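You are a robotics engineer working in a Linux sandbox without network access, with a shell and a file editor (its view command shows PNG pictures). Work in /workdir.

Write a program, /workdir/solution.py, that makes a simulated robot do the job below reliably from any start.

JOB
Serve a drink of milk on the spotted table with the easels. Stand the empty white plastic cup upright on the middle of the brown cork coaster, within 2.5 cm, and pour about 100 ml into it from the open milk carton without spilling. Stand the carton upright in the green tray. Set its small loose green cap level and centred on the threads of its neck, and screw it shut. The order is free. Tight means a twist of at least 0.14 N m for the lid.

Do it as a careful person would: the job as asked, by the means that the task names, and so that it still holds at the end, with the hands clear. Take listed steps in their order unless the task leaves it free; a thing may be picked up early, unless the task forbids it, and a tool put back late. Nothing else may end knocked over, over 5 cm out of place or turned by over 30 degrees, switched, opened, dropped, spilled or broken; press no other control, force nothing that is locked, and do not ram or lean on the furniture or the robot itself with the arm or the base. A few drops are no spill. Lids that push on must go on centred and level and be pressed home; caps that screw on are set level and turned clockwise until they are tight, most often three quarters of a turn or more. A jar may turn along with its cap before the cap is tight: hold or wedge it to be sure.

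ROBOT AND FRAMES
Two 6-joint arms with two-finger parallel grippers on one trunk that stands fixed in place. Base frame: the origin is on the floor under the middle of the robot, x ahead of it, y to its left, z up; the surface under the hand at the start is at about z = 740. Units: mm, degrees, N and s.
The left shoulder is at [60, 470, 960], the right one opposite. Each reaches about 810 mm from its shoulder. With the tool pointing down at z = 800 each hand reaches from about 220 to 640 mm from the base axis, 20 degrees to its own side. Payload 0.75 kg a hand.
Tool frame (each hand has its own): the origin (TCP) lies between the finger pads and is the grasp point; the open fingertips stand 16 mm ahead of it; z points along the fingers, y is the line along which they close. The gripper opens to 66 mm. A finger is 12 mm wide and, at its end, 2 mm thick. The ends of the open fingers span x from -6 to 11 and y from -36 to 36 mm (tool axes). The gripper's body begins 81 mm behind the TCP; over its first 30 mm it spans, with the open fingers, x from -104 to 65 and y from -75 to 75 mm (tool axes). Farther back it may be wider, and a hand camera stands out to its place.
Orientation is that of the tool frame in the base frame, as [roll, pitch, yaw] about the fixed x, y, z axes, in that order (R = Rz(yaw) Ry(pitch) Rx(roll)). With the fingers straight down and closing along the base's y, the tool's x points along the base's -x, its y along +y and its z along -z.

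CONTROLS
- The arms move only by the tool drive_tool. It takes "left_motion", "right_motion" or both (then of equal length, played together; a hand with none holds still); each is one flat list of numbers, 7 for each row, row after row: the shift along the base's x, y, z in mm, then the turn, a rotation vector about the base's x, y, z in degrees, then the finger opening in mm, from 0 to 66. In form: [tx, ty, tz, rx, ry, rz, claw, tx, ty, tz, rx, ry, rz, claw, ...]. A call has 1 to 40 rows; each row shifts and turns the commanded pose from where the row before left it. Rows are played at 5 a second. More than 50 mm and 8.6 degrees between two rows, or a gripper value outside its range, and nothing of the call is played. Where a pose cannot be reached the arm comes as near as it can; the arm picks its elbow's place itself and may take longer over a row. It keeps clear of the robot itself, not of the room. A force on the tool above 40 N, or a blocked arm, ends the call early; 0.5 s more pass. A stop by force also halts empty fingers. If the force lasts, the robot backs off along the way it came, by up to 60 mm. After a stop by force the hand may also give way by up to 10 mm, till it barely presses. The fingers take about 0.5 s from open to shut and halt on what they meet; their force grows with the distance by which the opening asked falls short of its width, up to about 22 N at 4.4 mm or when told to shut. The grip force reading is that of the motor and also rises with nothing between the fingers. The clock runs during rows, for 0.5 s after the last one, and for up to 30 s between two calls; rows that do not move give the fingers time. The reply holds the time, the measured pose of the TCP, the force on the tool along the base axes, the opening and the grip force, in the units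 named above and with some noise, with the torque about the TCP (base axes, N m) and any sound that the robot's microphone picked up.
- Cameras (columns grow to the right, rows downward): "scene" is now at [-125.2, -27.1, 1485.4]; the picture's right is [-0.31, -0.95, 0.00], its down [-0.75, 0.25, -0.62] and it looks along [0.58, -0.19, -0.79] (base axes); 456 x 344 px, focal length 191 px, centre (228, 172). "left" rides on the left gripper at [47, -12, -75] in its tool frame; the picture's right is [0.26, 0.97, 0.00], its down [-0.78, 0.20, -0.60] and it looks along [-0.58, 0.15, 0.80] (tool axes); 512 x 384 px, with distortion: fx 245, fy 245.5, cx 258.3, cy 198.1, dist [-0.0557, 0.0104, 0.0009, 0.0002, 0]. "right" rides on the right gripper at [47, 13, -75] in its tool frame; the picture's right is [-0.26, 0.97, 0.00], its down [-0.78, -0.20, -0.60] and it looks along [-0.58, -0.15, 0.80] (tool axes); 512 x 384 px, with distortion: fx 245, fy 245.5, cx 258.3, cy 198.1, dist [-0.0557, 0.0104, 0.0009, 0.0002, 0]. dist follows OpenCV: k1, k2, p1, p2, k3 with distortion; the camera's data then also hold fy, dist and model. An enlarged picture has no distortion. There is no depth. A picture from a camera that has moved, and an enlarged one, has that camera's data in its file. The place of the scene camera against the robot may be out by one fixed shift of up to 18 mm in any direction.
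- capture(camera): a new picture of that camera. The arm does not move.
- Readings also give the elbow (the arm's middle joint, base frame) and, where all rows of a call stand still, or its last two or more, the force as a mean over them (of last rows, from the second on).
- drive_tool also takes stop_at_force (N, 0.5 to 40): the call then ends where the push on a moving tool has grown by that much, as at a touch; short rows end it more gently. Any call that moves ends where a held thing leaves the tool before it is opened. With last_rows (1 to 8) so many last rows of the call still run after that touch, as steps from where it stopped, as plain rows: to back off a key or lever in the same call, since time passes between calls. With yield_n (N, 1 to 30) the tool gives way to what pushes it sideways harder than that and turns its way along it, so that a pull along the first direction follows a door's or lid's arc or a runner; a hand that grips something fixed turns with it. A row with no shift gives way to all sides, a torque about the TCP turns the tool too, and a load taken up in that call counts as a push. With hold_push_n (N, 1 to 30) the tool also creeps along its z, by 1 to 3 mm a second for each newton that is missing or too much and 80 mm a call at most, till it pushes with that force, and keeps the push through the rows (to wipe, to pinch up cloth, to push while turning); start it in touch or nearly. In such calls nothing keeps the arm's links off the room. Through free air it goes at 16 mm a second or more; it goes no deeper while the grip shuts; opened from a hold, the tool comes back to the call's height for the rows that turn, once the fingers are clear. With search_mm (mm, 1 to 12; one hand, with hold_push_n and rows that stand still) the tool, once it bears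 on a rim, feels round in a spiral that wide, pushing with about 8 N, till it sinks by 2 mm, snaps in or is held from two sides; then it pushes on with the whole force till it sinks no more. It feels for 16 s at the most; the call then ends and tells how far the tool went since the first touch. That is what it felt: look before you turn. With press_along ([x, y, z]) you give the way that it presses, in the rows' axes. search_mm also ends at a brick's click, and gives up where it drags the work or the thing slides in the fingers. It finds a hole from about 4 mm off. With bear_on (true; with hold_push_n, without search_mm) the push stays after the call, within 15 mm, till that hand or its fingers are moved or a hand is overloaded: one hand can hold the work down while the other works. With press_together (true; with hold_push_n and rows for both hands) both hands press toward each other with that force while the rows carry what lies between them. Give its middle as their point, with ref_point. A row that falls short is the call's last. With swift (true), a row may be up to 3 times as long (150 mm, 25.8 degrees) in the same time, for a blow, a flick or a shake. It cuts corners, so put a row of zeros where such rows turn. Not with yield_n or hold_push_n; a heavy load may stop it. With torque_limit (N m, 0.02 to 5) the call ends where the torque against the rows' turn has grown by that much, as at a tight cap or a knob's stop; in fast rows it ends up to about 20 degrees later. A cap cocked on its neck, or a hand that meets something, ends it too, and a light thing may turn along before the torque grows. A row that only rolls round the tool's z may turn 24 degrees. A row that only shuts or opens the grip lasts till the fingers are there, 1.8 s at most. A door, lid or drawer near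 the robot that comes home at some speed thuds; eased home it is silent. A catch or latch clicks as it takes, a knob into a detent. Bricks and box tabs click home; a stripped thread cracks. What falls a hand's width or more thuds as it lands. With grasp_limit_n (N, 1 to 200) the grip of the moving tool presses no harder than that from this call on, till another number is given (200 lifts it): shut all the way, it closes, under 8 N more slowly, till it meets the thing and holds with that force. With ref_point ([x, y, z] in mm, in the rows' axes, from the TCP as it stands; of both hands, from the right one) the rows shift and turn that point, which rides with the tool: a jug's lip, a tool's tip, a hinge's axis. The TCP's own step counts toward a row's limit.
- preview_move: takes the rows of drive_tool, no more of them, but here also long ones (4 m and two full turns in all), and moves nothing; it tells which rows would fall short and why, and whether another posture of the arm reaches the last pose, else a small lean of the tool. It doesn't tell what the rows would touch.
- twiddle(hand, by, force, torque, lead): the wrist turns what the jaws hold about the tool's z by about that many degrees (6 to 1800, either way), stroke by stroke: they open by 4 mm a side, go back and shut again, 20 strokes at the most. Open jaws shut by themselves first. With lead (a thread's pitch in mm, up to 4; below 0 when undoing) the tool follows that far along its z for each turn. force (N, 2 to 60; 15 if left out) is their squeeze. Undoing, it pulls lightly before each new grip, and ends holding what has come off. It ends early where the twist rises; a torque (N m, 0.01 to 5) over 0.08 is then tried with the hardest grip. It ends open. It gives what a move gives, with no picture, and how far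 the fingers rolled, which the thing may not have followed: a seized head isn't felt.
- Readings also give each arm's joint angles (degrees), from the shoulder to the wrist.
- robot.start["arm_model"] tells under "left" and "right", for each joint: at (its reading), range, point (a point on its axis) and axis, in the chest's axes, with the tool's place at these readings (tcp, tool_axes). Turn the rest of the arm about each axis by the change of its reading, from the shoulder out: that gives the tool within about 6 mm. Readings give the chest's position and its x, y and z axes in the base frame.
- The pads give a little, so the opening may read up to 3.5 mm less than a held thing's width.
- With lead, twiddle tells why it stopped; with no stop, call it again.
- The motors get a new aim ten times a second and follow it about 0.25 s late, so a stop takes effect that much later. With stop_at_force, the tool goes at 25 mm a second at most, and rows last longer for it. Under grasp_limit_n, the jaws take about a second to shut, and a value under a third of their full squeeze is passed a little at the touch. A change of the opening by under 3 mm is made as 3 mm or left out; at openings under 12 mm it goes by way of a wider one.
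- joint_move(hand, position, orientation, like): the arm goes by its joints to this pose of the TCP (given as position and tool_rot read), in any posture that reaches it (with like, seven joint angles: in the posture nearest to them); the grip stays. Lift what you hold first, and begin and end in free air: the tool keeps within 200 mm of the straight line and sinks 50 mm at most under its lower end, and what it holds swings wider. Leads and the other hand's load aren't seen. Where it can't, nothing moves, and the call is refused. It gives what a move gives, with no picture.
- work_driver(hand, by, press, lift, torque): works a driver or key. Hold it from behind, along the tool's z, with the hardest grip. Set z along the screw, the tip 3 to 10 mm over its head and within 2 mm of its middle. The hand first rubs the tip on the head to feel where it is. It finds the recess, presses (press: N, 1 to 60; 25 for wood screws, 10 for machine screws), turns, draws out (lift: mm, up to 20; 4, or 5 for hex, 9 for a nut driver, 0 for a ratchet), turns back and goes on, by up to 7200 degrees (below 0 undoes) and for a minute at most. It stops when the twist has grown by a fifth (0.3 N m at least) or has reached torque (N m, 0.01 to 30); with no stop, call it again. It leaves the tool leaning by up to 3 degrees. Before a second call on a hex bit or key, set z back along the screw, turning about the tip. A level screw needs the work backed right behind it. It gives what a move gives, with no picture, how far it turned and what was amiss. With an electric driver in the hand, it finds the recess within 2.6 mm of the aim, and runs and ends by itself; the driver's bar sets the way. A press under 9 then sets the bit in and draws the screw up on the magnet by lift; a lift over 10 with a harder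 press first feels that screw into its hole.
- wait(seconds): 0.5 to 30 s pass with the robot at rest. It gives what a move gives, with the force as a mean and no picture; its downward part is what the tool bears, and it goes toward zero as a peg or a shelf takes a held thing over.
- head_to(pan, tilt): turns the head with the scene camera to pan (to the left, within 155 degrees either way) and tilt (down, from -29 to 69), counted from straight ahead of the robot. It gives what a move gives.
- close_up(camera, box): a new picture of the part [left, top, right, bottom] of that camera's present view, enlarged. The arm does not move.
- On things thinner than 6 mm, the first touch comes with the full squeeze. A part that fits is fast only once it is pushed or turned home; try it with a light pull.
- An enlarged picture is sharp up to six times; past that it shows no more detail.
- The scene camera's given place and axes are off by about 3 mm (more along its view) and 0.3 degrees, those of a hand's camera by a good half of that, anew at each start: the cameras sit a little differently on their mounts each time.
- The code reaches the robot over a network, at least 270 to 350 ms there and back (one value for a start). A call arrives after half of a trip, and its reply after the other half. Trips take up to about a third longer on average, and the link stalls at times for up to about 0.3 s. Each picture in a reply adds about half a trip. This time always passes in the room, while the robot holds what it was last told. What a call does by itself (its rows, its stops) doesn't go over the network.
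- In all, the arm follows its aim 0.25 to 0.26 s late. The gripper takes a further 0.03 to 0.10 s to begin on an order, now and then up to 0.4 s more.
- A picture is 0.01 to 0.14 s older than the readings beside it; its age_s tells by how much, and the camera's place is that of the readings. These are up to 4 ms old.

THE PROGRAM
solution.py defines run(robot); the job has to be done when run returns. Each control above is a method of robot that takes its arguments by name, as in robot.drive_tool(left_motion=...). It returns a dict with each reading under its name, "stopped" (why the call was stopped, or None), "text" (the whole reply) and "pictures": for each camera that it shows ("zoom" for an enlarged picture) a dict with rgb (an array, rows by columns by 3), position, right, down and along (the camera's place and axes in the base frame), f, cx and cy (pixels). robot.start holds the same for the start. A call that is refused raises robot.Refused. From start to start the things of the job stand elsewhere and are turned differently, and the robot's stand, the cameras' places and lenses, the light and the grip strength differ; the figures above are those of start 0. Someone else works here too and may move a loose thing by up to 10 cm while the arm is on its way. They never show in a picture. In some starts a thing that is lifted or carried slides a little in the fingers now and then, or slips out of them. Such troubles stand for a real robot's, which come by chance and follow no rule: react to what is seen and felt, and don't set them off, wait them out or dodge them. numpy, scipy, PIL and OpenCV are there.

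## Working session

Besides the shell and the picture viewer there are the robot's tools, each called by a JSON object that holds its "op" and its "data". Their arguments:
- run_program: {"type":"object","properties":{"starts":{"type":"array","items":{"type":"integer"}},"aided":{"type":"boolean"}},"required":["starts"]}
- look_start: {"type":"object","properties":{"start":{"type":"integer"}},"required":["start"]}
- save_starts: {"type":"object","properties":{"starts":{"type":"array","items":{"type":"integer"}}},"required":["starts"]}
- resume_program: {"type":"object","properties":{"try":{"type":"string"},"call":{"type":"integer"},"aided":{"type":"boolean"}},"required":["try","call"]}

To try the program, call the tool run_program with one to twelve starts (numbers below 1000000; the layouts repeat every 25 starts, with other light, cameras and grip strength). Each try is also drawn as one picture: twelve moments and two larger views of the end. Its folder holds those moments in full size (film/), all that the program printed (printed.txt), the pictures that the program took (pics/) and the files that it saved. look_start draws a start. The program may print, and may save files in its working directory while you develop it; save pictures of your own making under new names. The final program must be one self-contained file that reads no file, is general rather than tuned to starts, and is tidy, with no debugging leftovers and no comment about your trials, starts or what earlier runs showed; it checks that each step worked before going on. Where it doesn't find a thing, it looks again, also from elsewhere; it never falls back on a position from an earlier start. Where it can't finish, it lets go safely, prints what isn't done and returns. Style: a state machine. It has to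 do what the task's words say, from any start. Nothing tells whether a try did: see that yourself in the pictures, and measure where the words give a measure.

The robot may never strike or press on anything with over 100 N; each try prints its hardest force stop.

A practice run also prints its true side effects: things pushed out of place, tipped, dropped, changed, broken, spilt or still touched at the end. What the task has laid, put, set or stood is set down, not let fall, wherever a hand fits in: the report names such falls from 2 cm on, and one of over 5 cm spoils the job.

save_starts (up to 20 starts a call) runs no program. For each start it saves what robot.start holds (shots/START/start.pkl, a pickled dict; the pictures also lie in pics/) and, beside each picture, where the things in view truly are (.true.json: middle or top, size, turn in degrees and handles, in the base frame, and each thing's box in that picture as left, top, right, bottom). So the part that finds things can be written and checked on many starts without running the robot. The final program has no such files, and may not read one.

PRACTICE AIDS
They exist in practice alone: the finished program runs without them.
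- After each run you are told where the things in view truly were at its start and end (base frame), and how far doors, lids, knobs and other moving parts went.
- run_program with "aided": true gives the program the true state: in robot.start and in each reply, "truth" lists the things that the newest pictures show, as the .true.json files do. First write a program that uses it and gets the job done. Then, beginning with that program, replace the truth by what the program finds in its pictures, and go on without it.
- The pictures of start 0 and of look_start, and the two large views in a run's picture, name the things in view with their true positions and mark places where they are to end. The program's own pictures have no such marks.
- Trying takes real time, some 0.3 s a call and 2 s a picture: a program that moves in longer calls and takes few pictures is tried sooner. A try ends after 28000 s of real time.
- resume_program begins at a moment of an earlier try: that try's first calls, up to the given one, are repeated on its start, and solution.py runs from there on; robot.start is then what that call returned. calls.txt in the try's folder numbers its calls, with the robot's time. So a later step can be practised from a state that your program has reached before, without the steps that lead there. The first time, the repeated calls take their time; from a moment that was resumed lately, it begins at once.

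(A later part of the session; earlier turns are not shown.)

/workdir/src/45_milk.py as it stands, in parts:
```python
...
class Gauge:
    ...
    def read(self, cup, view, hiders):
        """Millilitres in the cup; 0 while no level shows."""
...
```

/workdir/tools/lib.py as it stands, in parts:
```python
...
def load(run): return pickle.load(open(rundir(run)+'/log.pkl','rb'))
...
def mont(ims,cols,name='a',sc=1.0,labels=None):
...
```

```bash
cd /workdir; cat exp/dev.py; echo ------; cat tools/b.sh tools/r.sh tools/ed.py; echo ------; cat tools/jit.py; echo -----; cat tools/cupmove.py; echo -----; cat tools/lib.py tools/cp.py; ls tools exp; ls runs | tail -30
```

```text
import pickle as _pickle, time as _time, traceback as _tb, io as _io, base64 as _b64, zlib as _z, sys as _sys
np.set_printoptions(precision=1,suppress=True,linewidth=220)
NAMES=dict(carton='long life milk carton',cup='plastic cup',coaster='cork coaster back',tray='finished work tray',cap='lid')
_dbg=None; _R=None; RESUME=None
def D(*a):
    if _dbg: print(f'[{_R.n} {_R.last["t"]:.0f}]',*a,file=_dbg,flush=True)
class Logged:
    def __init__(s,robot):
        s._r=robot; s.start=robot.start; s.Refused=robot.Refused; s.log=[('start',robot.start)]; s.last=robot.start; s.n=0; s.tag=''; s.truth={}
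        s._truth(robot.start)
    def _truth(s,r):
        for t in r.get('truth',[]):
            o=s.truth.get(t['name']); s.truth[t['name']]=t
            if o and t.get('centre') and t['name'] in NAMES.values() and length(np.array(o['centre'])-t['centre'])>4:
                held=[NAMES[a.load.grasp.kind.name] for a in s.job.arms if a.load] if hasattr(s,'job') else []
                if t['name'] not in held: D('   TRUTH MOVED',t['name'],o['centre'],'->',t['centre'],t['yaw'],t.get('tilt'))
    def __getattr__(s,name):
        if name=='job': raise AttributeError
        def call(**k):
            r=getattr(s._r,name)(**k); s.n+=1; s._truth(r)
            if 'left_position' in r: s.last=r
            s.log.append((name,s.tag,k,r,None if 'left_position' in r else {a:b for a,b in s.last.items() if a!='pictures'}))
            if r.get('stopped'): D('   STOP',r['stopped'])
            if 'out of reach' in r.get('text','') and name!='preview_move': D('   TROUBLE-SHORT',[l for l in r['text'].splitlines() if 'out of reach' in l][0][55:])
            for key in r:
                if 'sound' in key or 'heard' in key: D('   SOUND',key,r[key])
            return r
        return call
    def save(s): _pickle.dump(s.log,open('log.pkl','wb'))
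def _globals():
    G={id(v):k for k,v in globals().items() if isinstance(v,(type,Shape))}
    for k in ('TOP_GRASPS','SIDE_GRASPS','RIM_GRASPS','CAP_GRASPS'):
        for i,g in enumerate(globals()[k]): G[id(g)]=f'{k}[{i}]'
    return G
def checkpoint(robot,name,obj):
    G=_globals()
    class P(_pickle.Pickler):
        def persistent_id(s,o): return 'ROBOT' if o is robot else G.get(id(o))
    P(open(f'cp_{robot.n}_{name}.pkl','wb')).dump((robot.n,name,obj))
def restore(robot):
    class U(_pickle.Unpickler):
        def persistent_load(s,k): return robot if k=='ROBOT' else eval(k)
    robot.n,name,obj=U(_io.BytesIO(_z.decompress(_b64.b64decode(RESUME)))).load(); return name,obj
def tr(kind):
    t=_R.truth.get(NAMES[kind.name]); return t and (t['centre'],t['yaw'],t.get('tilt'))
def _patch():
    import functools
    def wrap_(cls,name,after=None,before=None):
        f=getattr(cls,name)
        @functools.wraps(f)
        def g(*a,**k):
            b=before and before(*a,**k); r=f(*a,**k)
            if after: after(r,b,*a,**k)
            return r
        setattr(cls,name,g)
    G=_globals()
    def st(name):
        def before(job):
            _R.tag=name; D('==',name,'cpu',round(_time.process_time()))
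            if name not in('begin','choose'): checkpoint(_R,name,job)
        wrap_(Job,name,None,before)
    STATES='begin survey recover stage_carton store_carton set_carton take_cup set_cup take_carton pour stand_carton take_cap seat_cap screw_cap let_go wind_up'.split()
    for n in STATES: st(n)
    def fit(r,b,sh,pose,views,*a,**k):
        c=_sys._getframe(2).f_code.co_name
        if c in('search','__init__'): return
        if c=='refit': c=_sys._getframe(3).f_code.co_name
        if c in('check_load','check_carton'):
            c=c[6:10]+_R.tag[:3]
            if _R.tag=='pour' and _sys._getframe(2).f_code.co_name=='refit': return
        _R.log.append(('cmd','fit',G.get(id(sh)),(_R.n,c,pose.p,pose.R,r[0].p,r[0].R,[(v.pose.p,v.pose.R) for v in views],r[1],k.get('hiders',()))))
        kind=sh if isinstance(sh,Kind) else CARTON
        D('  fit',G.get(id(sh)),c,f'sh {r[1]:.2f} d',pose.gap(r[0]),'mid',r[0].apply([0,0,(NECK_TOP if kind is CARTON else 2*kind.half[2])/2]),round(r[0].yaw),round(r[0].tilt),'true',tr(kind))
    wrap_(Shape,'fit',fit)
    wrap_(Kind,'search',lambda r,b,k,*a,**kw:D('  search',k.name,r and (r[0].p,round(r[1],2))))
    wrap_(Arm,'sight',lambda r,b,arm,*a:D('  sight',arm.side,r,b.gap(arm.pose)),lambda arm,*a:arm.pose)
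    wrap_(Arm,'go',lambda r,b,arm,*p,**k:D('  go',arm.side[0],p[-1].p,'gap',arm.pose.gap(p[-1]),'calls',_R.n-b,'open',arm.opening,'F',np.array(_R.last[arm.side+'_ft_force'])),lambda *a,**k:_R.n)
    wrap_(Arm,'grip',lambda r,b,arm,*a:D('  grip',arm.side[0],a,arm.opening,_R.last[arm.side+'_grip_force'],'moved',b.gap(arm.pose)[:3]),lambda arm,*a:arm.pose)
    wrap_(Arm,'roll',lambda r,b,arm,a,**k:D('  roll',round(a),'q5',round(arm.read_q[5]),'twist',round(arm.twist,2),'open',arm.opening,arm.pose.p,tr(CAP),tr(CARTON)))
    wrap_(Arm,'relax',lambda r,b,arm:D('  relax',b.gap(arm.pose)),lambda arm:arm.pose)
    wrap_(Arm,'jump',lambda r,b,arm,q:D('  jump',arm.side[0],b,'->',q),lambda arm,q:arm.q)
    wrap_(Hands,'take',None,lambda j,p:D('  pick',p.arm.side,G.get(id(p.grasp)),'yaw',round(p.pose.yaw),'merit',round(p.merit),p.at))
    wrap_(Hands,'carry',None,lambda j,arm,c:D('  carry merit',round(c.merit),'SLIDE'*len(c.slide),[p.p for p in c.slide+c.poses],'q',arm.q,'burden',round(arm.burden(arm.q),1)))
    wrap_(Shape,'refit',lambda r,b,sh,pose,*a:_R.tag=='pour' and D(f'  refit {r[1]:.2f}',pose.local(r[0].apply(192*UP))-192*UP))
    wrap_(Arm,'learn',lambda r,b,arm,p:b is not arm.load and D('  LEARN',(arm.load.hold.inverse()@b.hold).apply([0,0,0])*0+b.hold.p-arm.load.hold.p,b.hold.gap(arm.load.hold)[3:]),lambda arm,p:arm.load)
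    wrap_(Arm,'align',lambda r,b,arm,s:D('  ALIGN',s))
    wrap_(Hands,'check_hold',lambda r,b,j,arm:D('  LOAD',arm.load.grasp.kind.name,'slide',round(arm.slide,1),'SLID'*bool(arm.slide>0.6*arm.load.grasp.give),'tilt',round(arm.carried.tilt),arm.carried.apply([0,0,(NECK_TOP if arm.load.grasp.kind is CARTON else 2*arm.load.grasp.kind.half[2])/2]),tr(arm.load.grasp.kind)))
    wrap_(Hands,'set_down',lambda r,b,j,arm,g:D('  set',arm.carried.p-g.p,tr(arm.load.grasp.kind)))
    wrap_(Job,'fill',lambda r,b,j,p:print(f'pour h{p.heading} s{p.side} m{p.merit:.0f}'),lambda j,p:D('  pour',p))
    def tilt(r,b,j,p,t,**k):
        c=j.right.carried; _R.log.append(('cmd','pour',_R.last['t'],(c.p,c.R,j.at[CUP].p,r))); D('  TILT',round(t,1),round(c.tilt,1),'ml',round(r,1))
    wrap_(Job,'tilt_to',tilt)
    wrap_(Job,'measure_cap',lambda r,b,j:D('  MISS',r,'hold',j.left.load.hold.inverse().p))
    wrap_(Room,'put_easel',lambda r,b,room,*a:(D('  easel',np.array(a)),_R.log.append(('cmd','scene',None,(_R.job.scene.pose.p,_R.job.scene.pose.R)))))
    def tinit(self,*a): Exception.__init__(self,*a); D('!! TROUBLE',*a)
    Trouble.__init__=tinit
    wrap_(Job,'recover',None,None)
    def guard(name):
        f=getattr(Job,name)
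        @functools.wraps(f)
        def g(*a,**k):
            try: return f(*a,**k)
            except (Trouble,_R.Refused): raise
            except Exception: D('!! TROUBLE BUG',_tb.format_exc()); raise
        setattr(Job,name,g)
    for n in STATES+['choose']: guard(n)
    wrap_(Eyes,'in_sight',lambda r,b,j,k:r<0.95 and D('  in_sight',k.name,round(r,2)))
def main(robot):
    if RESUME:
        name,job=restore(robot); robot.job=job; job.begin,b=getattr(job,name),job.begin; job.work()
    else: robot.job=Job(robot); robot.job.work()
def run(robot):
    global _dbg,_R
    _R=robot=Logged(robot); _dbg=open('debug.txt','w'); _patch()
    try: main(robot)
    finally: robot.save(); print('calls',robot.n,'t',robot.last['t'],'cpu',round(_time.process_time()))
------
#!/bin/bash
cd /workdir; cat src/[0-8]*.py exp/dev.py "$@" > solution.py
python -c "
import runpy; d=runpy.run_path('solution.py'); assert 'run' in d and 'main' in d; print('built')"
#!/bin/bash
# r.sh checkpoint.pkl files... : build with embedded checkpoint
cp=$1; shift; /workdir/tools/b.sh "$@"
python -c "
import zlib,base64; print('RESUME=',base64.b64encode(zlib.compress(open('$cp','rb').read())))" >> /workdir/solution.py
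def sub(p,a,b,n=1):
    p='/workdir/'+p; s=open(p).read(); assert a in s,(p,a); assert n==0 or s.count(a)==n,(p,a,s.count(a)); open(p,'w').write(s.replace(a,b))
G,C,T,A,RM,M,P,S,J,DV=['src/10_geometry.py','src/20_cameras.py','src/25_things.py','src/30_arm.py','src/40_room.py','src/45_milk.py','src/50_plan.py','src/60_skills.py','src/70_job.py','exp/dev.py']
def between(p,a,b,new):
    s=open('/workdir/'+p).read(); i=s.index(a); j=s.index(b,i+1) if b else len(s); open('/workdir/'+p,'w').write(s[:i]+new+s[j:])
------
exec(open('/workdir/tools/lib.py').read())
for d in sorted(sum((glob.glob(f'/workdir/runs/{a}*') for a in sys.argv[1:]),[])):
    try: L=pickle.load(open(d+'/log.pkl','rb'))
    except Exception: continue
    sp=None;T={};rows=[];cup=None
    for e in L:
        if e[0]=='cmd' and e[1]=='scene': sp=Pose(*e[3])
        if e[0]=='close_up': last=e[3]['pictures']['zoom']
        if e[0]=='cmd' and e[1]=='pour':
            v=View(last); v=v.placed(sp) if sp else v
            cup=cup or standing(*e[3][2])
            cup,sh=CUP.fit(cup,[v],(5,5,0,0,0,0),(4,2.5,1.5,1.5),hiders=[CARTON.corners(Pose(e[3][0],e[3][1]),3)])
            rows.append((cup.p[:2],e[3][3],sh))
    if not rows: continue
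    k=next((i for i,r in enumerate(rows) if r[1]>0),len(rows)); mv=[length(b[0]-a[0]) for a,b in zip(rows,rows[1:])]
    print(d.split('/')[-1][:13].ljust(13),'sh %.2f'%min(r[2] for r in rows),'dry max %.1f'%max(mv[1:max(k-4,2)]),'|',' '.join(f'{rows[i+1][1]:.0f}:'+(f'{mv[i]:.1f}' if mv[i]>0.35 else '-') for i in range(max(k-4,0),min(len(mv),k+11))))
-----
import glob,pickle,sys,numpy as np
np.set_printoptions(precision=0,suppress=True,linewidth=220)
for d in sorted(sum((glob.glob(f'/workdir/runs/{a}*') for a in sys.argv[1:]),[])):
    try: L=pickle.load(open(d+'/log.pkl','rb'))
    except Exception: continue
    T={};rows=[]
    for e in L:
        r=e[1] if e[0]=='start' else e[3] if e[0]!='cmd' else None
        if r is not None:
            for t in r.get('truth',[]): T[t['name']]=t
        elif e[1]=='pour' and 'plastic cup' in T:
            c,k=T['plastic cup'],T['cork coaster back']; rows.append([*c['centre'],c['yaw'],c.get('tilt',0),*k['centre'],k['yaw'],e[3][3]])
    if not rows: continue
    R=np.array(rows,float); d0=R-R[0]; mv=np.hypot(d0[:,0],d0[:,1]); km=np.hypot(d0[:,5],d0[:,6]); ya=abs((d0[:,3]+180)%360-180)
    s=int(d.split('start')[-1]); i=np.argmax((mv>1.5)|(ya>2))
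    print(d.split('/')[-1],'L',s%25,'cup',R[0,:3],'off',R[0,:2]-R[0,5:7],'kz',R[0,7],'| move %.0f yaw %.0f tilt %.0f coaster %.0f'%(mv.max(),ya.max(),R[:,4].max(),km.max()), ('at ml %.0f'%R[i,9]) if i else '')
-----
import glob,pickle,sys,time,json
for _f in sorted(glob.glob('/workdir/src/[0-8]*.py')): exec(compile(open(_f).read(),_f,'exec'))
np.set_printoptions(precision=2,suppress=True,linewidth=200)
def rundir(run): return sorted(glob.glob(f"/workdir/runs/{run}*"))[0]
def load(run): return pickle.load(open(rundir(run)+'/log.pkl','rb'))
def pics(L):
    out=[]
    for i,e in enumerate(L):
        if e[0]=='start':
            for c,p in e[1]['pictures'].items(): out.append((i,'start',c,p,e[1]))
        elif e[0]!='cmd':
            for c,p in e[3].get('pictures',{}).items(): out.append((i,e[1],c if c!='zoom' else 'zoom_'+e[2]['camera'],p,e[4] or e[3]))
    return out
def mont(ims,cols,name='a',sc=1.0,labels=None):
    ims=[cv2.resize(np.clip(i,0,255).astype('u1')[...,::-1] if i.ndim==3 else cv2.cvtColor(np.clip(i,0,255).astype('u1'),cv2.COLOR_GRAY2BGR),None,fx=sc,fy=sc,interpolation=cv2.INTER_AREA if sc<1 else cv2.INTER_CUBIC) for i in ims]
    h=max(i.shape[0] for i in ims);w=max(i.shape[1] for i in ims); rows=(len(ims)+cols-1)//cols
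    M=np.zeros((rows*h,cols*w,3),np.uint8)
    for k,i in enumerate(ims):
        i=i.copy()
        if labels: cv2.putText(i,str(labels[k]),(3,14),0,0.5,(0,0,255),1)
        M[k//cols*h:k//cols*h+i.shape[0],k%cols*w:k%cols*w+i.shape[1]]=i
    cv2.imwrite(f'/workdir/view/{name}.png',M)
exec(open('/workdir/tools/lib.py').read())
class _Rb: Refused=RuntimeError
def checkpoint(path):
    class U(pickle.Unpickler):
        def persistent_load(s,k): return _Rb() if k=='ROBOT' else eval(k)
        def find_class(s,m,n): return globals()[n] if n in globals() and m not in ('builtins','collections') and not m.startswith('numpy') else super().find_class(m,n)
    return U(open(path,'rb')).load()[2]
def limit(room,arm,path,opening,near=()):
    out={}
    for name in room.boxes:
        r=copy.copy(room); r.boxes={name:room.boxes[name]}
        out[name]=r.gaps(arm,path,opening,near=near).min()
    out['ease']=2*arm.ease(path)
    return ' '.join(f'{k}={v:.0f}' for k,v in sorted(out.items(),key=lambda x:x[1])[:3])
exp:
base.py
cupg.py
dev.py
e1.py
e10.py
e11.py
e12.py
e13.py
e14.py
e2.py
e3.py
e4.py
e5.py
e6.py
e7.py
e8.py
e9.py
e_slip.py
e_twist.py
keep.py
vis.py
x.py
x1.py

tools:
b.sh
bg.py
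c1.py
cal.pkl
col.py
cp.py
cupfit.py
cupmove.py
ed.py
f1.py
f2.py
f3.py
f4.py
fr.py
gall.py
ge.py
gv.py
hull.py
j1.py
j2.py
jit.py
lat.py
lat2.py
lat3.py
lat4.py
lay.py
lib.py
mont.py
ov.py
p1.py
pe.py
pl.py
pl2.py
pv.py
r.sh
s.py
t1.py
t10.py
t11.py
t12.py
t13.py
t2.py
t3.py
t4.py
t5.py
t6.py
t7.py
t8.py
t9.py
truth.py
u.py
v1.py
v2.py
v8.pkl
041_start18
041_start19
041_start21
041_start22
041_start24
042_start1
042_start2
043_start14
043_start24
044_start0
044_start1
044_start2
044_start24
044_start3
044_start4
044_start5
044_start7
045_start1
045_start131
045_start133
045_start134
045_start135
045_start136
045_start137
045_start140
045_start141
045_start142
045_start145
045_start148
046_start136
```

```bash
cd /workdir; python tools/cupmove.py 03 04 2>&1 | cut -c1-170; python tools/jit.py 04 | cut -c1-200
```

```text
033_start1 L 1 cup [ 406. -133.  786.] off [3. 4.] kz 742.0 | move 34 yaw 15 tilt 0 coaster 7 at ml 18
033_start10 L 10 cup [ 389. -156.  786.] off [ 1. -6.] kz 742.0 | move 17 yaw 7 tilt 0 coaster 2 at ml 0
033_start15 L 15 cup [ 524. -147.  786.] off [8. 1.] kz 742.0 | move 1 yaw 0 tilt 0 coaster 1 
033_start5 L 5 cup [ 250. -242.  786.] off [-3. -3.] kz 742.0 | move 4 yaw 1 tilt 0 coaster 2 at ml 32
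033_start7 L 7 cup [ 318. -249.  786.] off [3. 0.] kz 742.0 | move 1 yaw 0 tilt 0 coaster 1 
034_start1 L 1 cup [ 406. -133.  786.] off [3. 4.] kz 742.0 | move 1 yaw 1 tilt 0 coaster 6 
035_start10 L 10 cup [ 389. -156.  786.] off [ 1. -6.] kz 742.0 | move 51 yaw 91 tilt 2 coaster 47 at ml 21
036_start4 L 4 cup [ 417. -101.  786.] off [2. 7.] kz 742.0 | move 1 yaw 1 tilt 0 coaster 1 
038_start10 L 10 cup [ 391. -143.  786.] off [-2.  7.] kz 742.0 | move 1 yaw 1 tilt 0 coaster 1 
039_start11 L 11 cup [ 417. -269.  786.] off [ 2. -1.] kz 742.0 | move 1 yaw 0 tilt 0 coaster 0 
039_start14 L 14 cup [ 306. -220.  786.] off [-5. -1.] kz 742.0 | move 2 yaw 2 tilt 0 coaster 2 at ml 52
039_start20 L 20 cup [ 441. -263.  786.] off [-5.  6.] kz 742.0 | move 1 yaw 0 tilt 0 coaster 2 
039_start23 L 23 cup [ 355. -141.  786.] off [0. 1.] kz 742.0 | move 1 yaw 0 tilt 0 coaster 1 
039_start6 L 6 cup [ 358. -269.  786.] off [-6. -1.] kz 742.0 | move 1 yaw 1 tilt 0 coaster 1 
041_start13 L 13 cup [ 308. -205.  786.] off [-4. -7.] kz 742.0 | move 2 yaw 0 tilt 0 coaster 2 at ml 12
041_start17 L 17 cup [ 352. -136.  786.] off [ 0. -2.] kz 742.0 | move 1 yaw 1 tilt 0 coaster 1 
041_start18 L 18 cup [ 295. -181.  786.] off [-3.  5.] kz 742.0 | move 2 yaw 1 tilt 0 coaster 1 at ml 28
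041_start19 L 19 cup [ 395. -212.  786.] off [ 0. -1.] kz 742.0 | move 2 yaw 0 tilt 0 coaster 1 at ml 43
041_start21 L 21 cup [ 296. -262.  786.] off [-1. -2.] kz 742.0 | move 0 yaw 0 tilt 0 coaster 0 
041_start22 L 22 cup [ 422. -218.  786.] off [3. 0.] kz 742.0 | move 1 yaw 1 tilt 0 coaster 1 
043_start14 L 14 cup [ 312. -220.  786.] off [2. 0.] kz 742.0 | move 1 yaw 1 tilt 0 coaster 1 
043_start24 L 24 cup [ 314. -207.  786.] off [ 0. -3.] kz 742.0 | move 1 yaw 1 tilt 0 coaster 1 
044_start0 L 0 cup [ 245. -226.  786.] off [-1.  1.] kz 742.0 | move 1 yaw 0 tilt 0 coaster 0 
044_start1 L 1 cup [ 399. -142.  786.] off [ 2. -1.] kz 742.0 | move 2 yaw 1 tilt 0 coaster 3 at ml 0
044_start2 L 2 cup [ 265. -185.  786.] off [ 3. -4.] kz 742.0 | move 0 yaw 0 tilt 0 coaster 0 
044_start24 L 24 cup [ 318. -209.  786.] off [  0. -12.] kz 742.0 | move 3 yaw 0 tilt 0 coaster 4 at ml 0
044_start3 L 3 cup [ 406. -246.  786.] off [ 7. -6.] kz 742.0 | move 2 yaw 1 tilt 0 coaster 1 at ml 53
044_start4 L 4 cup [ 418. -108.  786.] off [ 3. -1.] kz 742.0 | move 3 yaw 0 tilt 0 coaster 1 at ml 24
044_start5 L 5 cup [ 249. -243.  786.] off [-2.  0.] kz 742.0 | move 3 yaw 1 tilt 0 coaster 3 at ml 12
044_start7 L 7 cup [ 311. -249.  786.] off [-3. -2.] kz 742.0 | move 1 yaw 0 tilt 0 coaster 0 
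045_start1 L 1 cup [ 401. -143.  786.] off [ 5. -2.] kz 742.0 | move 1 yaw 0 tilt 0 coaster 1 
045_start131 L 6 cup [ 360. -266.  786.] off [-1.  3.] kz 742.0 | move 2 yaw 0 tilt 0 coaster 1 at ml 46
045_start133 L 8 cup [ 376. -199.  786.] off [2. 0.] kz 742.0 | move 0 yaw 0 tilt 0 coaster 0 
045_start134 L 9 cup [ 450. -156.  786.] off [5. 2.] kz 742.0 | move 2 yaw 0 tilt 0 coaster 1 at ml 38
045_start135 L 10 cup [ 388. -148.  786.] off [0. 1.] kz 742.0 | move 1 yaw 0 tilt 0 coaster 1 
045_start136 L 11 cup [ 405. -270.  786.] off [-1.  0.] kz 742.0 | move 44 yaw 98 tilt 2 coaster 48 at ml 32
045_start137 L 12 cup [428. -88. 786.] off [1. 2.] kz 742.0 | move 0 yaw 0 tilt 0 coaster 0 
045_start141 L 16 cup [420. -75. 786.] off [12.  0.] kz 742.0 | move 1 yaw 0 tilt 0 coaster 1 
045_start142 L 17 cup [ 352. -134.  786.] off [0. 1.] kz 742.0 | move 1 yaw 0 tilt 0 coaster 1 
045_start148 L 23 cup [ 354. -142.  786.] off [-1.  0.] kz 742.0 | move 5 yaw 0 tilt 0 coaster 3 at ml 18
046_start136 L 11 cup [ 405. -270.  786.] off [-1.  0.] kz 742.0 | move 6 yaw 4 tilt 0 coaster 1 at ml 68
041_start13   sh 0.88 dry max 0.0 | 0:- 0:- 0:- 12:1.8 34:1.8 49:- 66:- 81:- 91:- 94:- 94:-
041_start17   sh 0.69 dry max 0.0 | 0:- 0:- 0:- 13:- 0:- 0:- 0:0.7 34:0.6 0:- 68:- 95:- 106:- 106:- 106:-
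041_start18   sh 0.89 dry max 0.0 | 0:- 0:- 0:- 10:- 28:1.4 46:- 59:- 72:- 83:- 90:- 95:- 91:- 91:-
041_start19   sh 0.87 dry max 0.0 | 0:- 0:- 0:- 37:1.4 43:0.8 52:- 83:- 94:- 99:- 99:-
041_start21   sh 0.87 dry max 0.0 | 0:- 0:- 0:- 8:- 29:- 39:- 59:- 75:- 88:- 95:- 89:- 89:-
041_start22   sh 0.81 dry max 0.1 | 0:- 0:1.3 0:0.5 62:1.1 0:- 85:- 89:- 88:- 101:- 107:- 102:- 103:-
043_start14   sh 0.76 dry max 0.1 | 0:- 0:- 0:- 16:0.5 23:0.8 43:- 55:- 69:- 79:- 88:- 94:- 94:- 94:-
043_start24   sh 0.66 dry max 0.0 | 0:- 0:- 0:- 18:- 25:- 0:0.7 0:- 85:- 94:- 91:- 93:-
044_start0    sh 0.88 dry max 0.0 | 0:- 0:- 0:- 9:- 22:- 40:- 61:- 74:- 85:- 91:- 94:- 93:-
044_start1    sh 0.52 dry max 0.1 | 0:- 0:- 0:- 18:- 19:- 0:- 0:- 0:- 0:- 0:- 0:- 0:- 0:- 0:- 0:2.0
044_start2    sh 0.89 dry max 0.1 | 0:- 0:- 0:- 8:- 25:- 40:- 58:- 70:- 83:- 93:- 98:- 98:-
044_start24   sh 0.71 dry max 0.0 | 0:- 0:- 0:- 11:- 15:0.5 0:3.3 0:1.3 64:- 98:- 97:- 98:-
044_start3    sh 0.82 dry max 0.0 | 0:- 0:- 0:- 44:0.6 53:1.1 69:- 76:- 81:- 93:- 102:- 97:- 98:-
044_start4    sh 0.72 dry max 0.0 | 0:- 0:- 0:- 24:1.9 0:- 0:0.8 61:- 80:- 98:- 103:- 105:-
044_start5    sh 0.87 dry max 0.1 | 0:- 0:- 0:- 12:2.3 26:- 40:0.8 58:0.6 68:- 79:- 86:- 90:- 99:- 95:- 97:-
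044_start7    sh 0.76 dry max 0.0 | 0:- 0:- 0:- 7:1.6 30:0.5 42:0.7 55:- 69:- 85:- 93:- 90:- 88:- 102:- 95:- 94:-
045_start1    sh 0.43 dry max 0.1 | 0:- 0:- 0:0.7 28:0.7 44:- 61:0.5 74:- 88:- 90:0.5 95:- 95:-
045_start131  sh 0.81 dry max 0.1 | 0:- 0:- 0:- 19:0.4 0:1.3 32:0.6 46:0.6 75:- 88:- 99:- 99:- 99:-
045_start133  sh 0.87 dry max 0.1 | 0:- 0:- 0:- 28:- 45:- 61:- 79:- 93:- 95:- 95:-
045_start134  sh 0.78 dry max 0.2 | 0:- 0:- 0:0.5 30:0.8 38:0.4 67:- 80:- 86:- 97:- 90:- 90:-
045_start135  sh 0.36 dry max 0.1 | 0:- 0:- 0:0.7 33:0.4 49:- 66:- 80:- 90:- 91:- 91:-
045_start136  sh 0.17 dry max 0.0 | 0:- 0:- 0:0.4 37:0.7 32:1.5 32:0.7 32:3.1 32:1.0 32:0.5 32:0.5 32:0.5 32:- 32:1.1 32:1.1 32:1.1
045_start137  sh 0.69 dry max 0.3 | 0:- 0:- 0:-
045_start141  sh 0.83 dry max 0.1 | 0:- 0:- 0:- 19:- 39:1.7 59:- 70:- 80:- 89:- 95:- 97:- 97:-
045_start142  sh 0.67 dry max 0.1 | 0:- 0:- 0:- 23:- 0:0.4 31:0.6 0:- 86:- 102:- 103:- 103:-
045_start148  sh 0.83 dry max 0.0 | 0:- 0:- 0:- 18:3.9 40:- 61:0.4 72:- 85:- 94:- 95:- 95:-
046_start136  sh 0.62 dry max 0.4 | 0:- 0:- 0:- 40:- 40:- 52:1.1 59:1.0 62:0.9 58:0.9 59:0.9 64:0.9 68:6.1 70:0.6 66:1.2 67:-
```

```bash
cd /workdir; cat > tools/ev.py <<'E'
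import glob,pickle,sys,numpy as np
for a in sys.argv[1:]:
    L=pickle.load(open(glob.glob(f'/workdir/runs/{a}')[0]+'/log.pkl','rb')); T={}; on=False; t=0; last=None; n=0
    print(a)
    for e in L:
        r=e[1] if e[0]=='start' else e[3] if e[0]!='cmd' else None
        if r is None:
            if e[1]=='pour': on=True; ml=e[3][3]; print('      ml',round(ml)) if ml and n<14 and last else None
            continue
        t=r.get('t',t)
        for x in r.get('truth',[]): T[x['name']]=x
        if on and 'plastic cup' in T and e[1]=='pour':
            c,k=T['plastic cup'],T['cork coaster back']; now=(c['centre'],c['yaw'],k['centre'],k['yaw'])
            if now!=last and n<14: print('  ',e[0],t,now,c.get('tilt'),[ (x['name'],x['centre'],x['yaw']) for x in T.values() if 'sketch' in x['name'] or 'paper' in x['name']]); n+=1
            last=now
print(sorted(T))
print([k for k in L[5][3]] if L[5][0]!='cmd' else '')
E
python tools/ev.py 033_start1 035_start10 045_start136 045_start148 046_start136
```

```text
033_start1Traceback (most recent call last):
  File "/workdir/tools/ev.py", line 14, in <module>
    if now!=last and n<14: print('  ',e[0],t,now,c.get('tilt'),[ (x['name'],x['centre'],x['yaw']) for x in T.values() if 'sketch' in x['name'] or 'paper' in x['name']]); n+=1
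                                                                                        ~^^^^^^^
KeyError: 'yaw'
```

```bash
cd /workdir; sed -i "s/(x\['name'\],x\['centre'\],x\['yaw'\])/(x['name'],x.get('centre'),x.get('yaw'))/" tools/ev.py; python tools/ev.py 033_start1 035_start10 045_start136 045_start148 046_start136 | cut -c1-260
```

```text
033_start1
   drive_tool 219.3 ([406.0, -133.0, 786.0], -2.0, [403.0, -137.0, 742.0], -124.0) 0 [('pencil sketch', [415.0, -585.0, 740.0], None)]
      ml 75
      ml 23
   drive_tool 277.8 ([408.0, -134.0, 786.0], -2.0, [404.0, -138.0, 742.0], -125.0) 0 [('pencil sketch', [415.0, -585.0, 740.0], None)]
      ml 18
   drive_tool 280.4 ([408.0, -134.0, 786.0], -2.0, [404.0, -139.0, 742.0], -125.0) 0 [('pencil sketch', [415.0, -585.0, 740.0], None)]
      ml 18
   drive_tool 283.1 ([393.0, -104.0, 786.0], 13.0, [403.0, -143.0, 742.0], -126.0) 0 [('pencil sketch', [415.0, -585.0, 740.0], None)]
   close_up 283.1 ([393.0, -103.0, 786.0], 13.0, [403.0, -143.0, 742.0], -126.0) 0 [('pencil sketch', [415.0, -585.0, 740.0], None)]
      ml 69
   drive_tool 285.8 ([393.0, -103.0, 786.0], 13.0, [403.0, -142.0, 742.0], -127.0) 0 [('pencil sketch', [415.0, -585.0, 740.0], None)]
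   drive_tool 288.4 ([393.0, -103.0, 786.0], 13.0, [403.0, -143.0, 742.0], -127.0) 0 [('pencil sketch', [415.0, -585.0, 740.0], None)]
      ml 67
   drive_tool 291.0 ([393.0, -102.0, 786.0], 8.0, [405.0, -144.0, 742.0], -130.0) 0 [('pencil sketch', [415.0, -585.0, 740.0], None)]
      ml 75
      ml 80
      ml 80
      ml 80
      ml 81
      ml 80
      ml 81
035_start10
   drive_tool 236.6 ([389.0, -156.0, 786.0], 127.0, [388.0, -150.0, 742.0], 1.0) 0 [('pencil sketch', [365.0, -585.0, 740.0], None)]
   drive_tool 308.4 ([390.0, -156.0, 786.0], 127.0, [388.0, -150.0, 742.0], 1.0) 0 [('pencil sketch', [365.0, -585.0, 740.0], None)]
   close_up 308.4 ([389.0, -156.0, 786.0], 127.0, [388.0, -150.0, 742.0], 1.0) 0 [('pencil sketch', [365.0, -585.0, 740.0], None)]
   drive_tool 311.0 ([390.0, -156.0, 786.0], 127.0, [388.0, -150.0, 742.0], 1.0) 0 [('pencil sketch', [365.0, -585.0, 740.0], None)]
   drive_tool 314.4 ([388.0, -154.0, 786.0], 126.0, [387.0, -149.0, 742.0], 0.0) 0 [('pencil sketch', [365.0, -585.0, 740.0], None)]
   close_up 314.4 ([388.0, -154.0, 786.0], 126.0, [387.0, -150.0, 742.0], 0.0) 0 [('pencil sketch', [365.0, -585.0, 740.0], None)]
      ml 21
   drive_tool 317.1 ([389.0, -154.0, 786.0], 126.0, [387.0, -150.0, 742.0], 0.0) 0 [('pencil sketch', [365.0, -585.0, 740.0], None)]
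      ml 27
   drive_tool 320.0 ([394.0, -157.0, 787.0], 130.0, [386.0, -146.0, 744.0], 3.0) 3 [('pencil sketch', [365.0, -585.0, 740.0], None)]
   close_up 320.0 ([397.0, -168.0, 787.0], 156.0, [388.0, -145.0, 743.0], 5.0) 2 [('pencil sketch', [365.0, -585.0, 740.0], None)]
      ml 44
   drive_tool 322.7 ([382.0, -207.0, 782.0], -142.0, [362.0, -115.0, 755.0], -11.0) 0 [('pencil sketch', [365.0, -585.0, 740.0], None)]
   close_up 322.7 ([382.0, -207.0, 782.0], -142.0, [359.0, -113.0, 749.0], -13.0) 0 [('pencil sketch', [365.0, -585.0, 740.0], None)]
      ml 24
   drive_tool 325.5 ([382.0, -207.0, 782.0], -142.0, [364.0, -115.0, 742.0], -26.0) 0 [('pencil sketch', [365.0, -585.0, 740.0], None)]
   close_up 325.5 ([382.0, -207.0, 782.0], -142.0, [364.0, -116.0, 742.0], -26.0) 0 [('pencil sketch', [365.0, -585.0, 740.0], None)]
   drive_tool 328.2 ([382.0, -207.0, 782.0], -142.0, [364.0, -115.0, 742.0], -26.0) 0 [('pencil sketch', [365.0, -585.0, 740.0], None)]
045_start136
   drive_tool 219.4 ([405.0, -270.0, 786.0], 60.0, [406.0, -270.0, 742.0], -179.0) 0 [('pencil sketch', [415.0, -685.0, 740.0], None)]
   drive_tool 286.4 ([405.0, -271.0, 786.0], 60.0, [405.0, -270.0, 742.0], -179.0) 0 [('pencil sketch', [415.0, -685.0, 740.0], None)]
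   capture 286.4 ([405.0, -271.0, 786.0], 60.0, [406.0, -270.0, 742.0], -179.0) 0 [('pencil sketch', [415.0, -685.0, 740.0], None)]
   close_up 286.4 ([405.0, -270.0, 786.0], 60.0, [406.0, -270.0, 742.0], -179.0) 0 [('pencil sketch', [415.0, -685.0, 740.0], None)]
   drive_tool 289.8 ([406.0, -270.0, 786.0], 60.0, [406.0, -270.0, 742.0], -179.0) 0 [('pencil sketch', [415.0, -685.0, 740.0], None)]
   capture 289.8 ([406.0, -271.0, 786.0], 60.0, [406.0, -270.0, 742.0], -179.0) 0 [('pencil sketch', [415.0, -685.0, 740.0], None)]
      ml 37
   drive_tool 293.1 ([398.0, -300.0, 787.0], 66.0, [408.0, -270.0, 742.0], -177.0) 3 [('pencil sketch', [415.0, -685.0, 740.0], None)]
   capture 293.1 ([384.0, -304.0, 793.0], 125.0, [411.0, -271.0, 743.0], -178.0) 16 [('pencil sketch', [415.0, -685.0, 740.0], None)]
   close_up 293.1 ([370.0, -296.0, 787.0], 158.0, [432.0, -278.0, 743.0], 166.0) 2 [('pencil sketch', [415.0, -685.0, 740.0], None)]
      ml 32
   drive_tool 296.4 ([369.0, -291.0, 782.0], 99.0, [454.0, -272.0, 742.0], -179.0) 0 [('pencil sketch', [415.0, -685.0, 740.0], None)]
      ml 32
      ml 32
      ml 32
      ml 32
      ml 32
      ml 32
      ml 32
      ml 32
      ml 32
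      ml 32
      ml 32
      ml 32
      ml 32
045_start148
   drive_tool 159.3 ([354.0, -142.0, 786.0], 29.0, [355.0, -142.0, 742.0], 95.0) 0 [('pencil sketch', [415.0, -585.0, 740.0], None)]
   drive_tool 219.3 ([356.0, -140.0, 786.0], 29.0, [356.0, -141.0, 742.0], 95.0) 0 [('pencil sketch', [415.0, -585.0, 740.0], None)]
   capture 219.3 ([356.0, -139.0, 786.0], 29.0, [356.0, -140.0, 742.0], 95.0) 0 [('pencil sketch', [415.0, -585.0, 740.0], None)]
      ml 18
   drive_tool 222.4 ([356.0, -138.0, 786.0], 29.0, [357.0, -140.0, 742.0], 95.0) 0 [('pencil sketch', [415.0, -585.0, 740.0], None)]
   capture 222.4 ([356.0, -139.0, 786.0], 29.0, [357.0, -140.0, 742.0], 95.0) 0 [('pencil sketch', [415.0, -585.0, 740.0], None)]
      ml 40
   drive_tool 225.2 ([357.0, -138.0, 786.0], 29.0, [357.0, -140.0, 742.0], 95.0) 0 [('pencil sketch', [415.0, -585.0, 740.0], None)]
      ml 61
   close_up 228.1 ([357.0, -139.0, 786.0], 29.0, [357.0, -140.0, 742.0], 95.0) 0 [('pencil sketch', [415.0, -585.0, 740.0], None)]
      ml 72
   drive_tool 230.9 ([357.0, -138.0, 786.0], 29.0, [357.0, -140.0, 742.0], 95.0) 0 [('pencil sketch', [415.0, -585.0, 740.0], None)]
      ml 85
   drive_tool 233.8 ([357.0, -139.0, 786.0], 29.0, [357.0, -140.0, 742.0], 95.0) 0 [('pencil sketch', [415.0, -585.0, 740.0], None)]
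   capture 233.8 ([357.0, -138.0, 786.0], 29.0, [357.0, -140.0, 742.0], 95.0) 0 [('pencil sketch', [415.0, -585.0, 740.0], None)]
   close_up 233.8 ([357.0, -139.0, 786.0], 29.0, [357.0, -140.0, 742.0], 95.0) 0 [('pencil sketch', [415.0, -585.0, 740.0], None)]
      ml 94
   drive_tool 237.6 ([357.0, -138.0, 786.0], 29.0, [357.0, -140.0, 742.0], 95.0) 0 [('pencil sketch', [415.0, -585.0, 740.0], None)]
      ml 95
      ml 95
046_start136
   wait 219.1 ([405.0, -270.0, 786.0], 60.0, [406.0, -270.0, 742.0], -179.0) 0 [('pencil sketch', [415.0, -685.0, 740.0], None)]
      ml 40
      ml 40
      ml 52
      ml 59
      ml 62
      ml 58
      ml 59
      ml 64
   wait 461.8 ([403.0, -276.0, 786.0], 56.0, [406.0, -271.0, 742.0], 180.0) 0 [('pencil sketch', [415.0, -685.0, 740.0], None)]
      ml 68
      ml 70
      ml 66
      ml 67
      ml 84
      ml 86
['blank canvas', 'coloured pencil', 'cork coaster back', 'far table easel', 'far table easel board', 'far table easel stay', 'finished tray', 'finished work tray', 'flower painting', 'lid', 'long life milk carton', 'near table easel', 'near table easel board',
['stopped', 'text', '5.93 times; it has an f, cx and cy of its own', 'truth', 'pictures']
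```

```bash
cd /workdir; cat > /tmp/a.py <<'E'
exec(open('/workdir/tools/lib.py').read())
ims=[];lab=[]
for run in '041_start21 044_start0 044_start2 045_start133 045_start136 035_start10 033_start1 045_start148 044_start5 044_start4 041_start13 044_start7'.split():
    L=load(run); sp=None;T={}
    for e in L:
        r=e[1] if e[0]=='start' else e[3] if e[0]!='cmd' else None
        if r is not None:
            for x in r.get('truth',[]): T[x['name']]=x
        if e[0]=='close_up': last=e[3]['pictures']['zoom']
        if e[0]=='cmd' and e[1]=='pour': break
    ims.append(last['rgb']); lab.append(run)
    if run=='045_start136':
        for x in T.values(): print({k:v for k,v in x.items() if k!='box'})
mont(ims,4,labels=lab,sc=0.85)
E
python /tmp/a.py | cut -c1-220
```

```text
{'name': 'plastic cup', 'centre': [405.0, -270.0, 786.0], 'size': [71.0, 68.0, 83.0], 'yaw': 60.0, 'tilt': 0, 'foot_top_z': [744.0, 828.0]}
{'name': 'cork coaster back', 'centre': [406.0, -270.0, 742.0], 'size': [90.0, 90.0, 4.0], 'yaw': -179.0, 'tilt': 0, 'foot_top_z': [740.0, 744.0]}
{'name': 'long life milk carton', 'centre': [405.0, -373.0, 897.0], 'size': [90.0, 61.0, 203.0], 'yaw': -173.0, 'tilt': 65, 'foot_top_z': [818.0, 976.0]}
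{'name': 'finished tray', 'top': [390.0, 40.0, 744.0], 'size': [152.0, 192.0], 'yaw': -90.0}
{'name': 'finished work tray', 'centre': [390.0, 40.0, 752.0], 'size': [160.0, 200.0, 25.0], 'yaw': -90.0, 'tilt': 0, 'foot_top_z': [740.0, 765.0]}
{'name': 'lid', 'centre': [350.0, 170.0, 745.0], 'size': [27.0, 27.0, 11.0], 'yaw': 180.0, 'tilt': 0, 'foot_top_z': [740.0, 751.0]}
{'name': 'coloured pencil', 'centre': [328.0, -349.0, 744.0], 'size': [172.0, 7.0, 8.0], 'yaw': -160.0, 'tilt': 30, 'foot_top_z': [738.0, 749.0]}
{'name': 'pencil sketch', 'centre': [415.0, -685.0, 740.0], 'corners': [[315.0, -785.0, 740.0], [524.0, -775.0, 740.0], [515.0, -585.0, 740.0], [305.0, -596.0, 740.0]], 'top_z': 741.0, 'own_corners': [[515.0, -585.0, 740
{'name': 'flower painting', 'centre': [590.0, 228.0, 885.0], 'size': [180.0, 240.0, 17.0], 'yaw': -90.0, 'tilt': 56, 'foot_top_z': [781.0, 990.0]}
{'name': 'near table easel board', 'centre': [623.0, 178.0, 909.0], 'handles': [[726.0, 178.0, 1041.0]], 'moves': 'turns', 'axis': [0.0, -1.0, 0.0], 'pivot': [538.0, 178.0, 761.0], 'now': 56.2, 'shut_open': [20.0, 80.0]}
{'name': 'blank canvas', 'centre': [603.0, -582.0, 952.0], 'size': [300.0, 400.0, 17.0], 'yaw': -90.0, 'tilt': 56, 'foot_top_z': [781.0, 1123.0]}
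{'name': 'far table easel board', 'centre': [593.0, -572.0, 909.0], 'handles': [[695.0, -572.0, 1041.0]], 'moves': 'turns', 'axis': [0.0, -1.0, 0.0], 'pivot': [508.0, -572.0, 761.0], 'now': 56.2, 'shut_open': [20.0, 80.0
{'name': 'near table easel', 'centre': [702.0, 178.0, 760.0], 'size': [352.0, 448.0, 40.0], 'yaw': 180.0, 'tilt': 0, 'foot_top_z': [740.0, 780.0]}
{'name': 'far table easel', 'centre': [672.0, -572.0, 760.0], 'size': [352.0, 448.0, 40.0], 'yaw': 180.0, 'tilt': 0, 'foot_top_z': [740.0, 780.0]}
{'name': 'near table easel stay', 'centre': [641.0, 178.0, 800.0], 'handles': [[653.0, 178.0, 772.0]], 'moves': 'turns', 'axis': [0.0, -1.0, 0.0], 'pivot': [610.0, 178.0, 875.0], 'now': 0.2, 'shut_open': [-45.0, 60.0]}
{'name': 'far table easel stay', 'centre': [611.0, -572.0, 800.0], 'handles': [[623.0, -572.0, 772.0]], 'moves': 'turns', 'axis': [0.0, -1.0, 0.0], 'pivot': [580.0, -572.0, 875.0], 'now': 0.2, 'shut_open': [-45.0, 60.0]}
```

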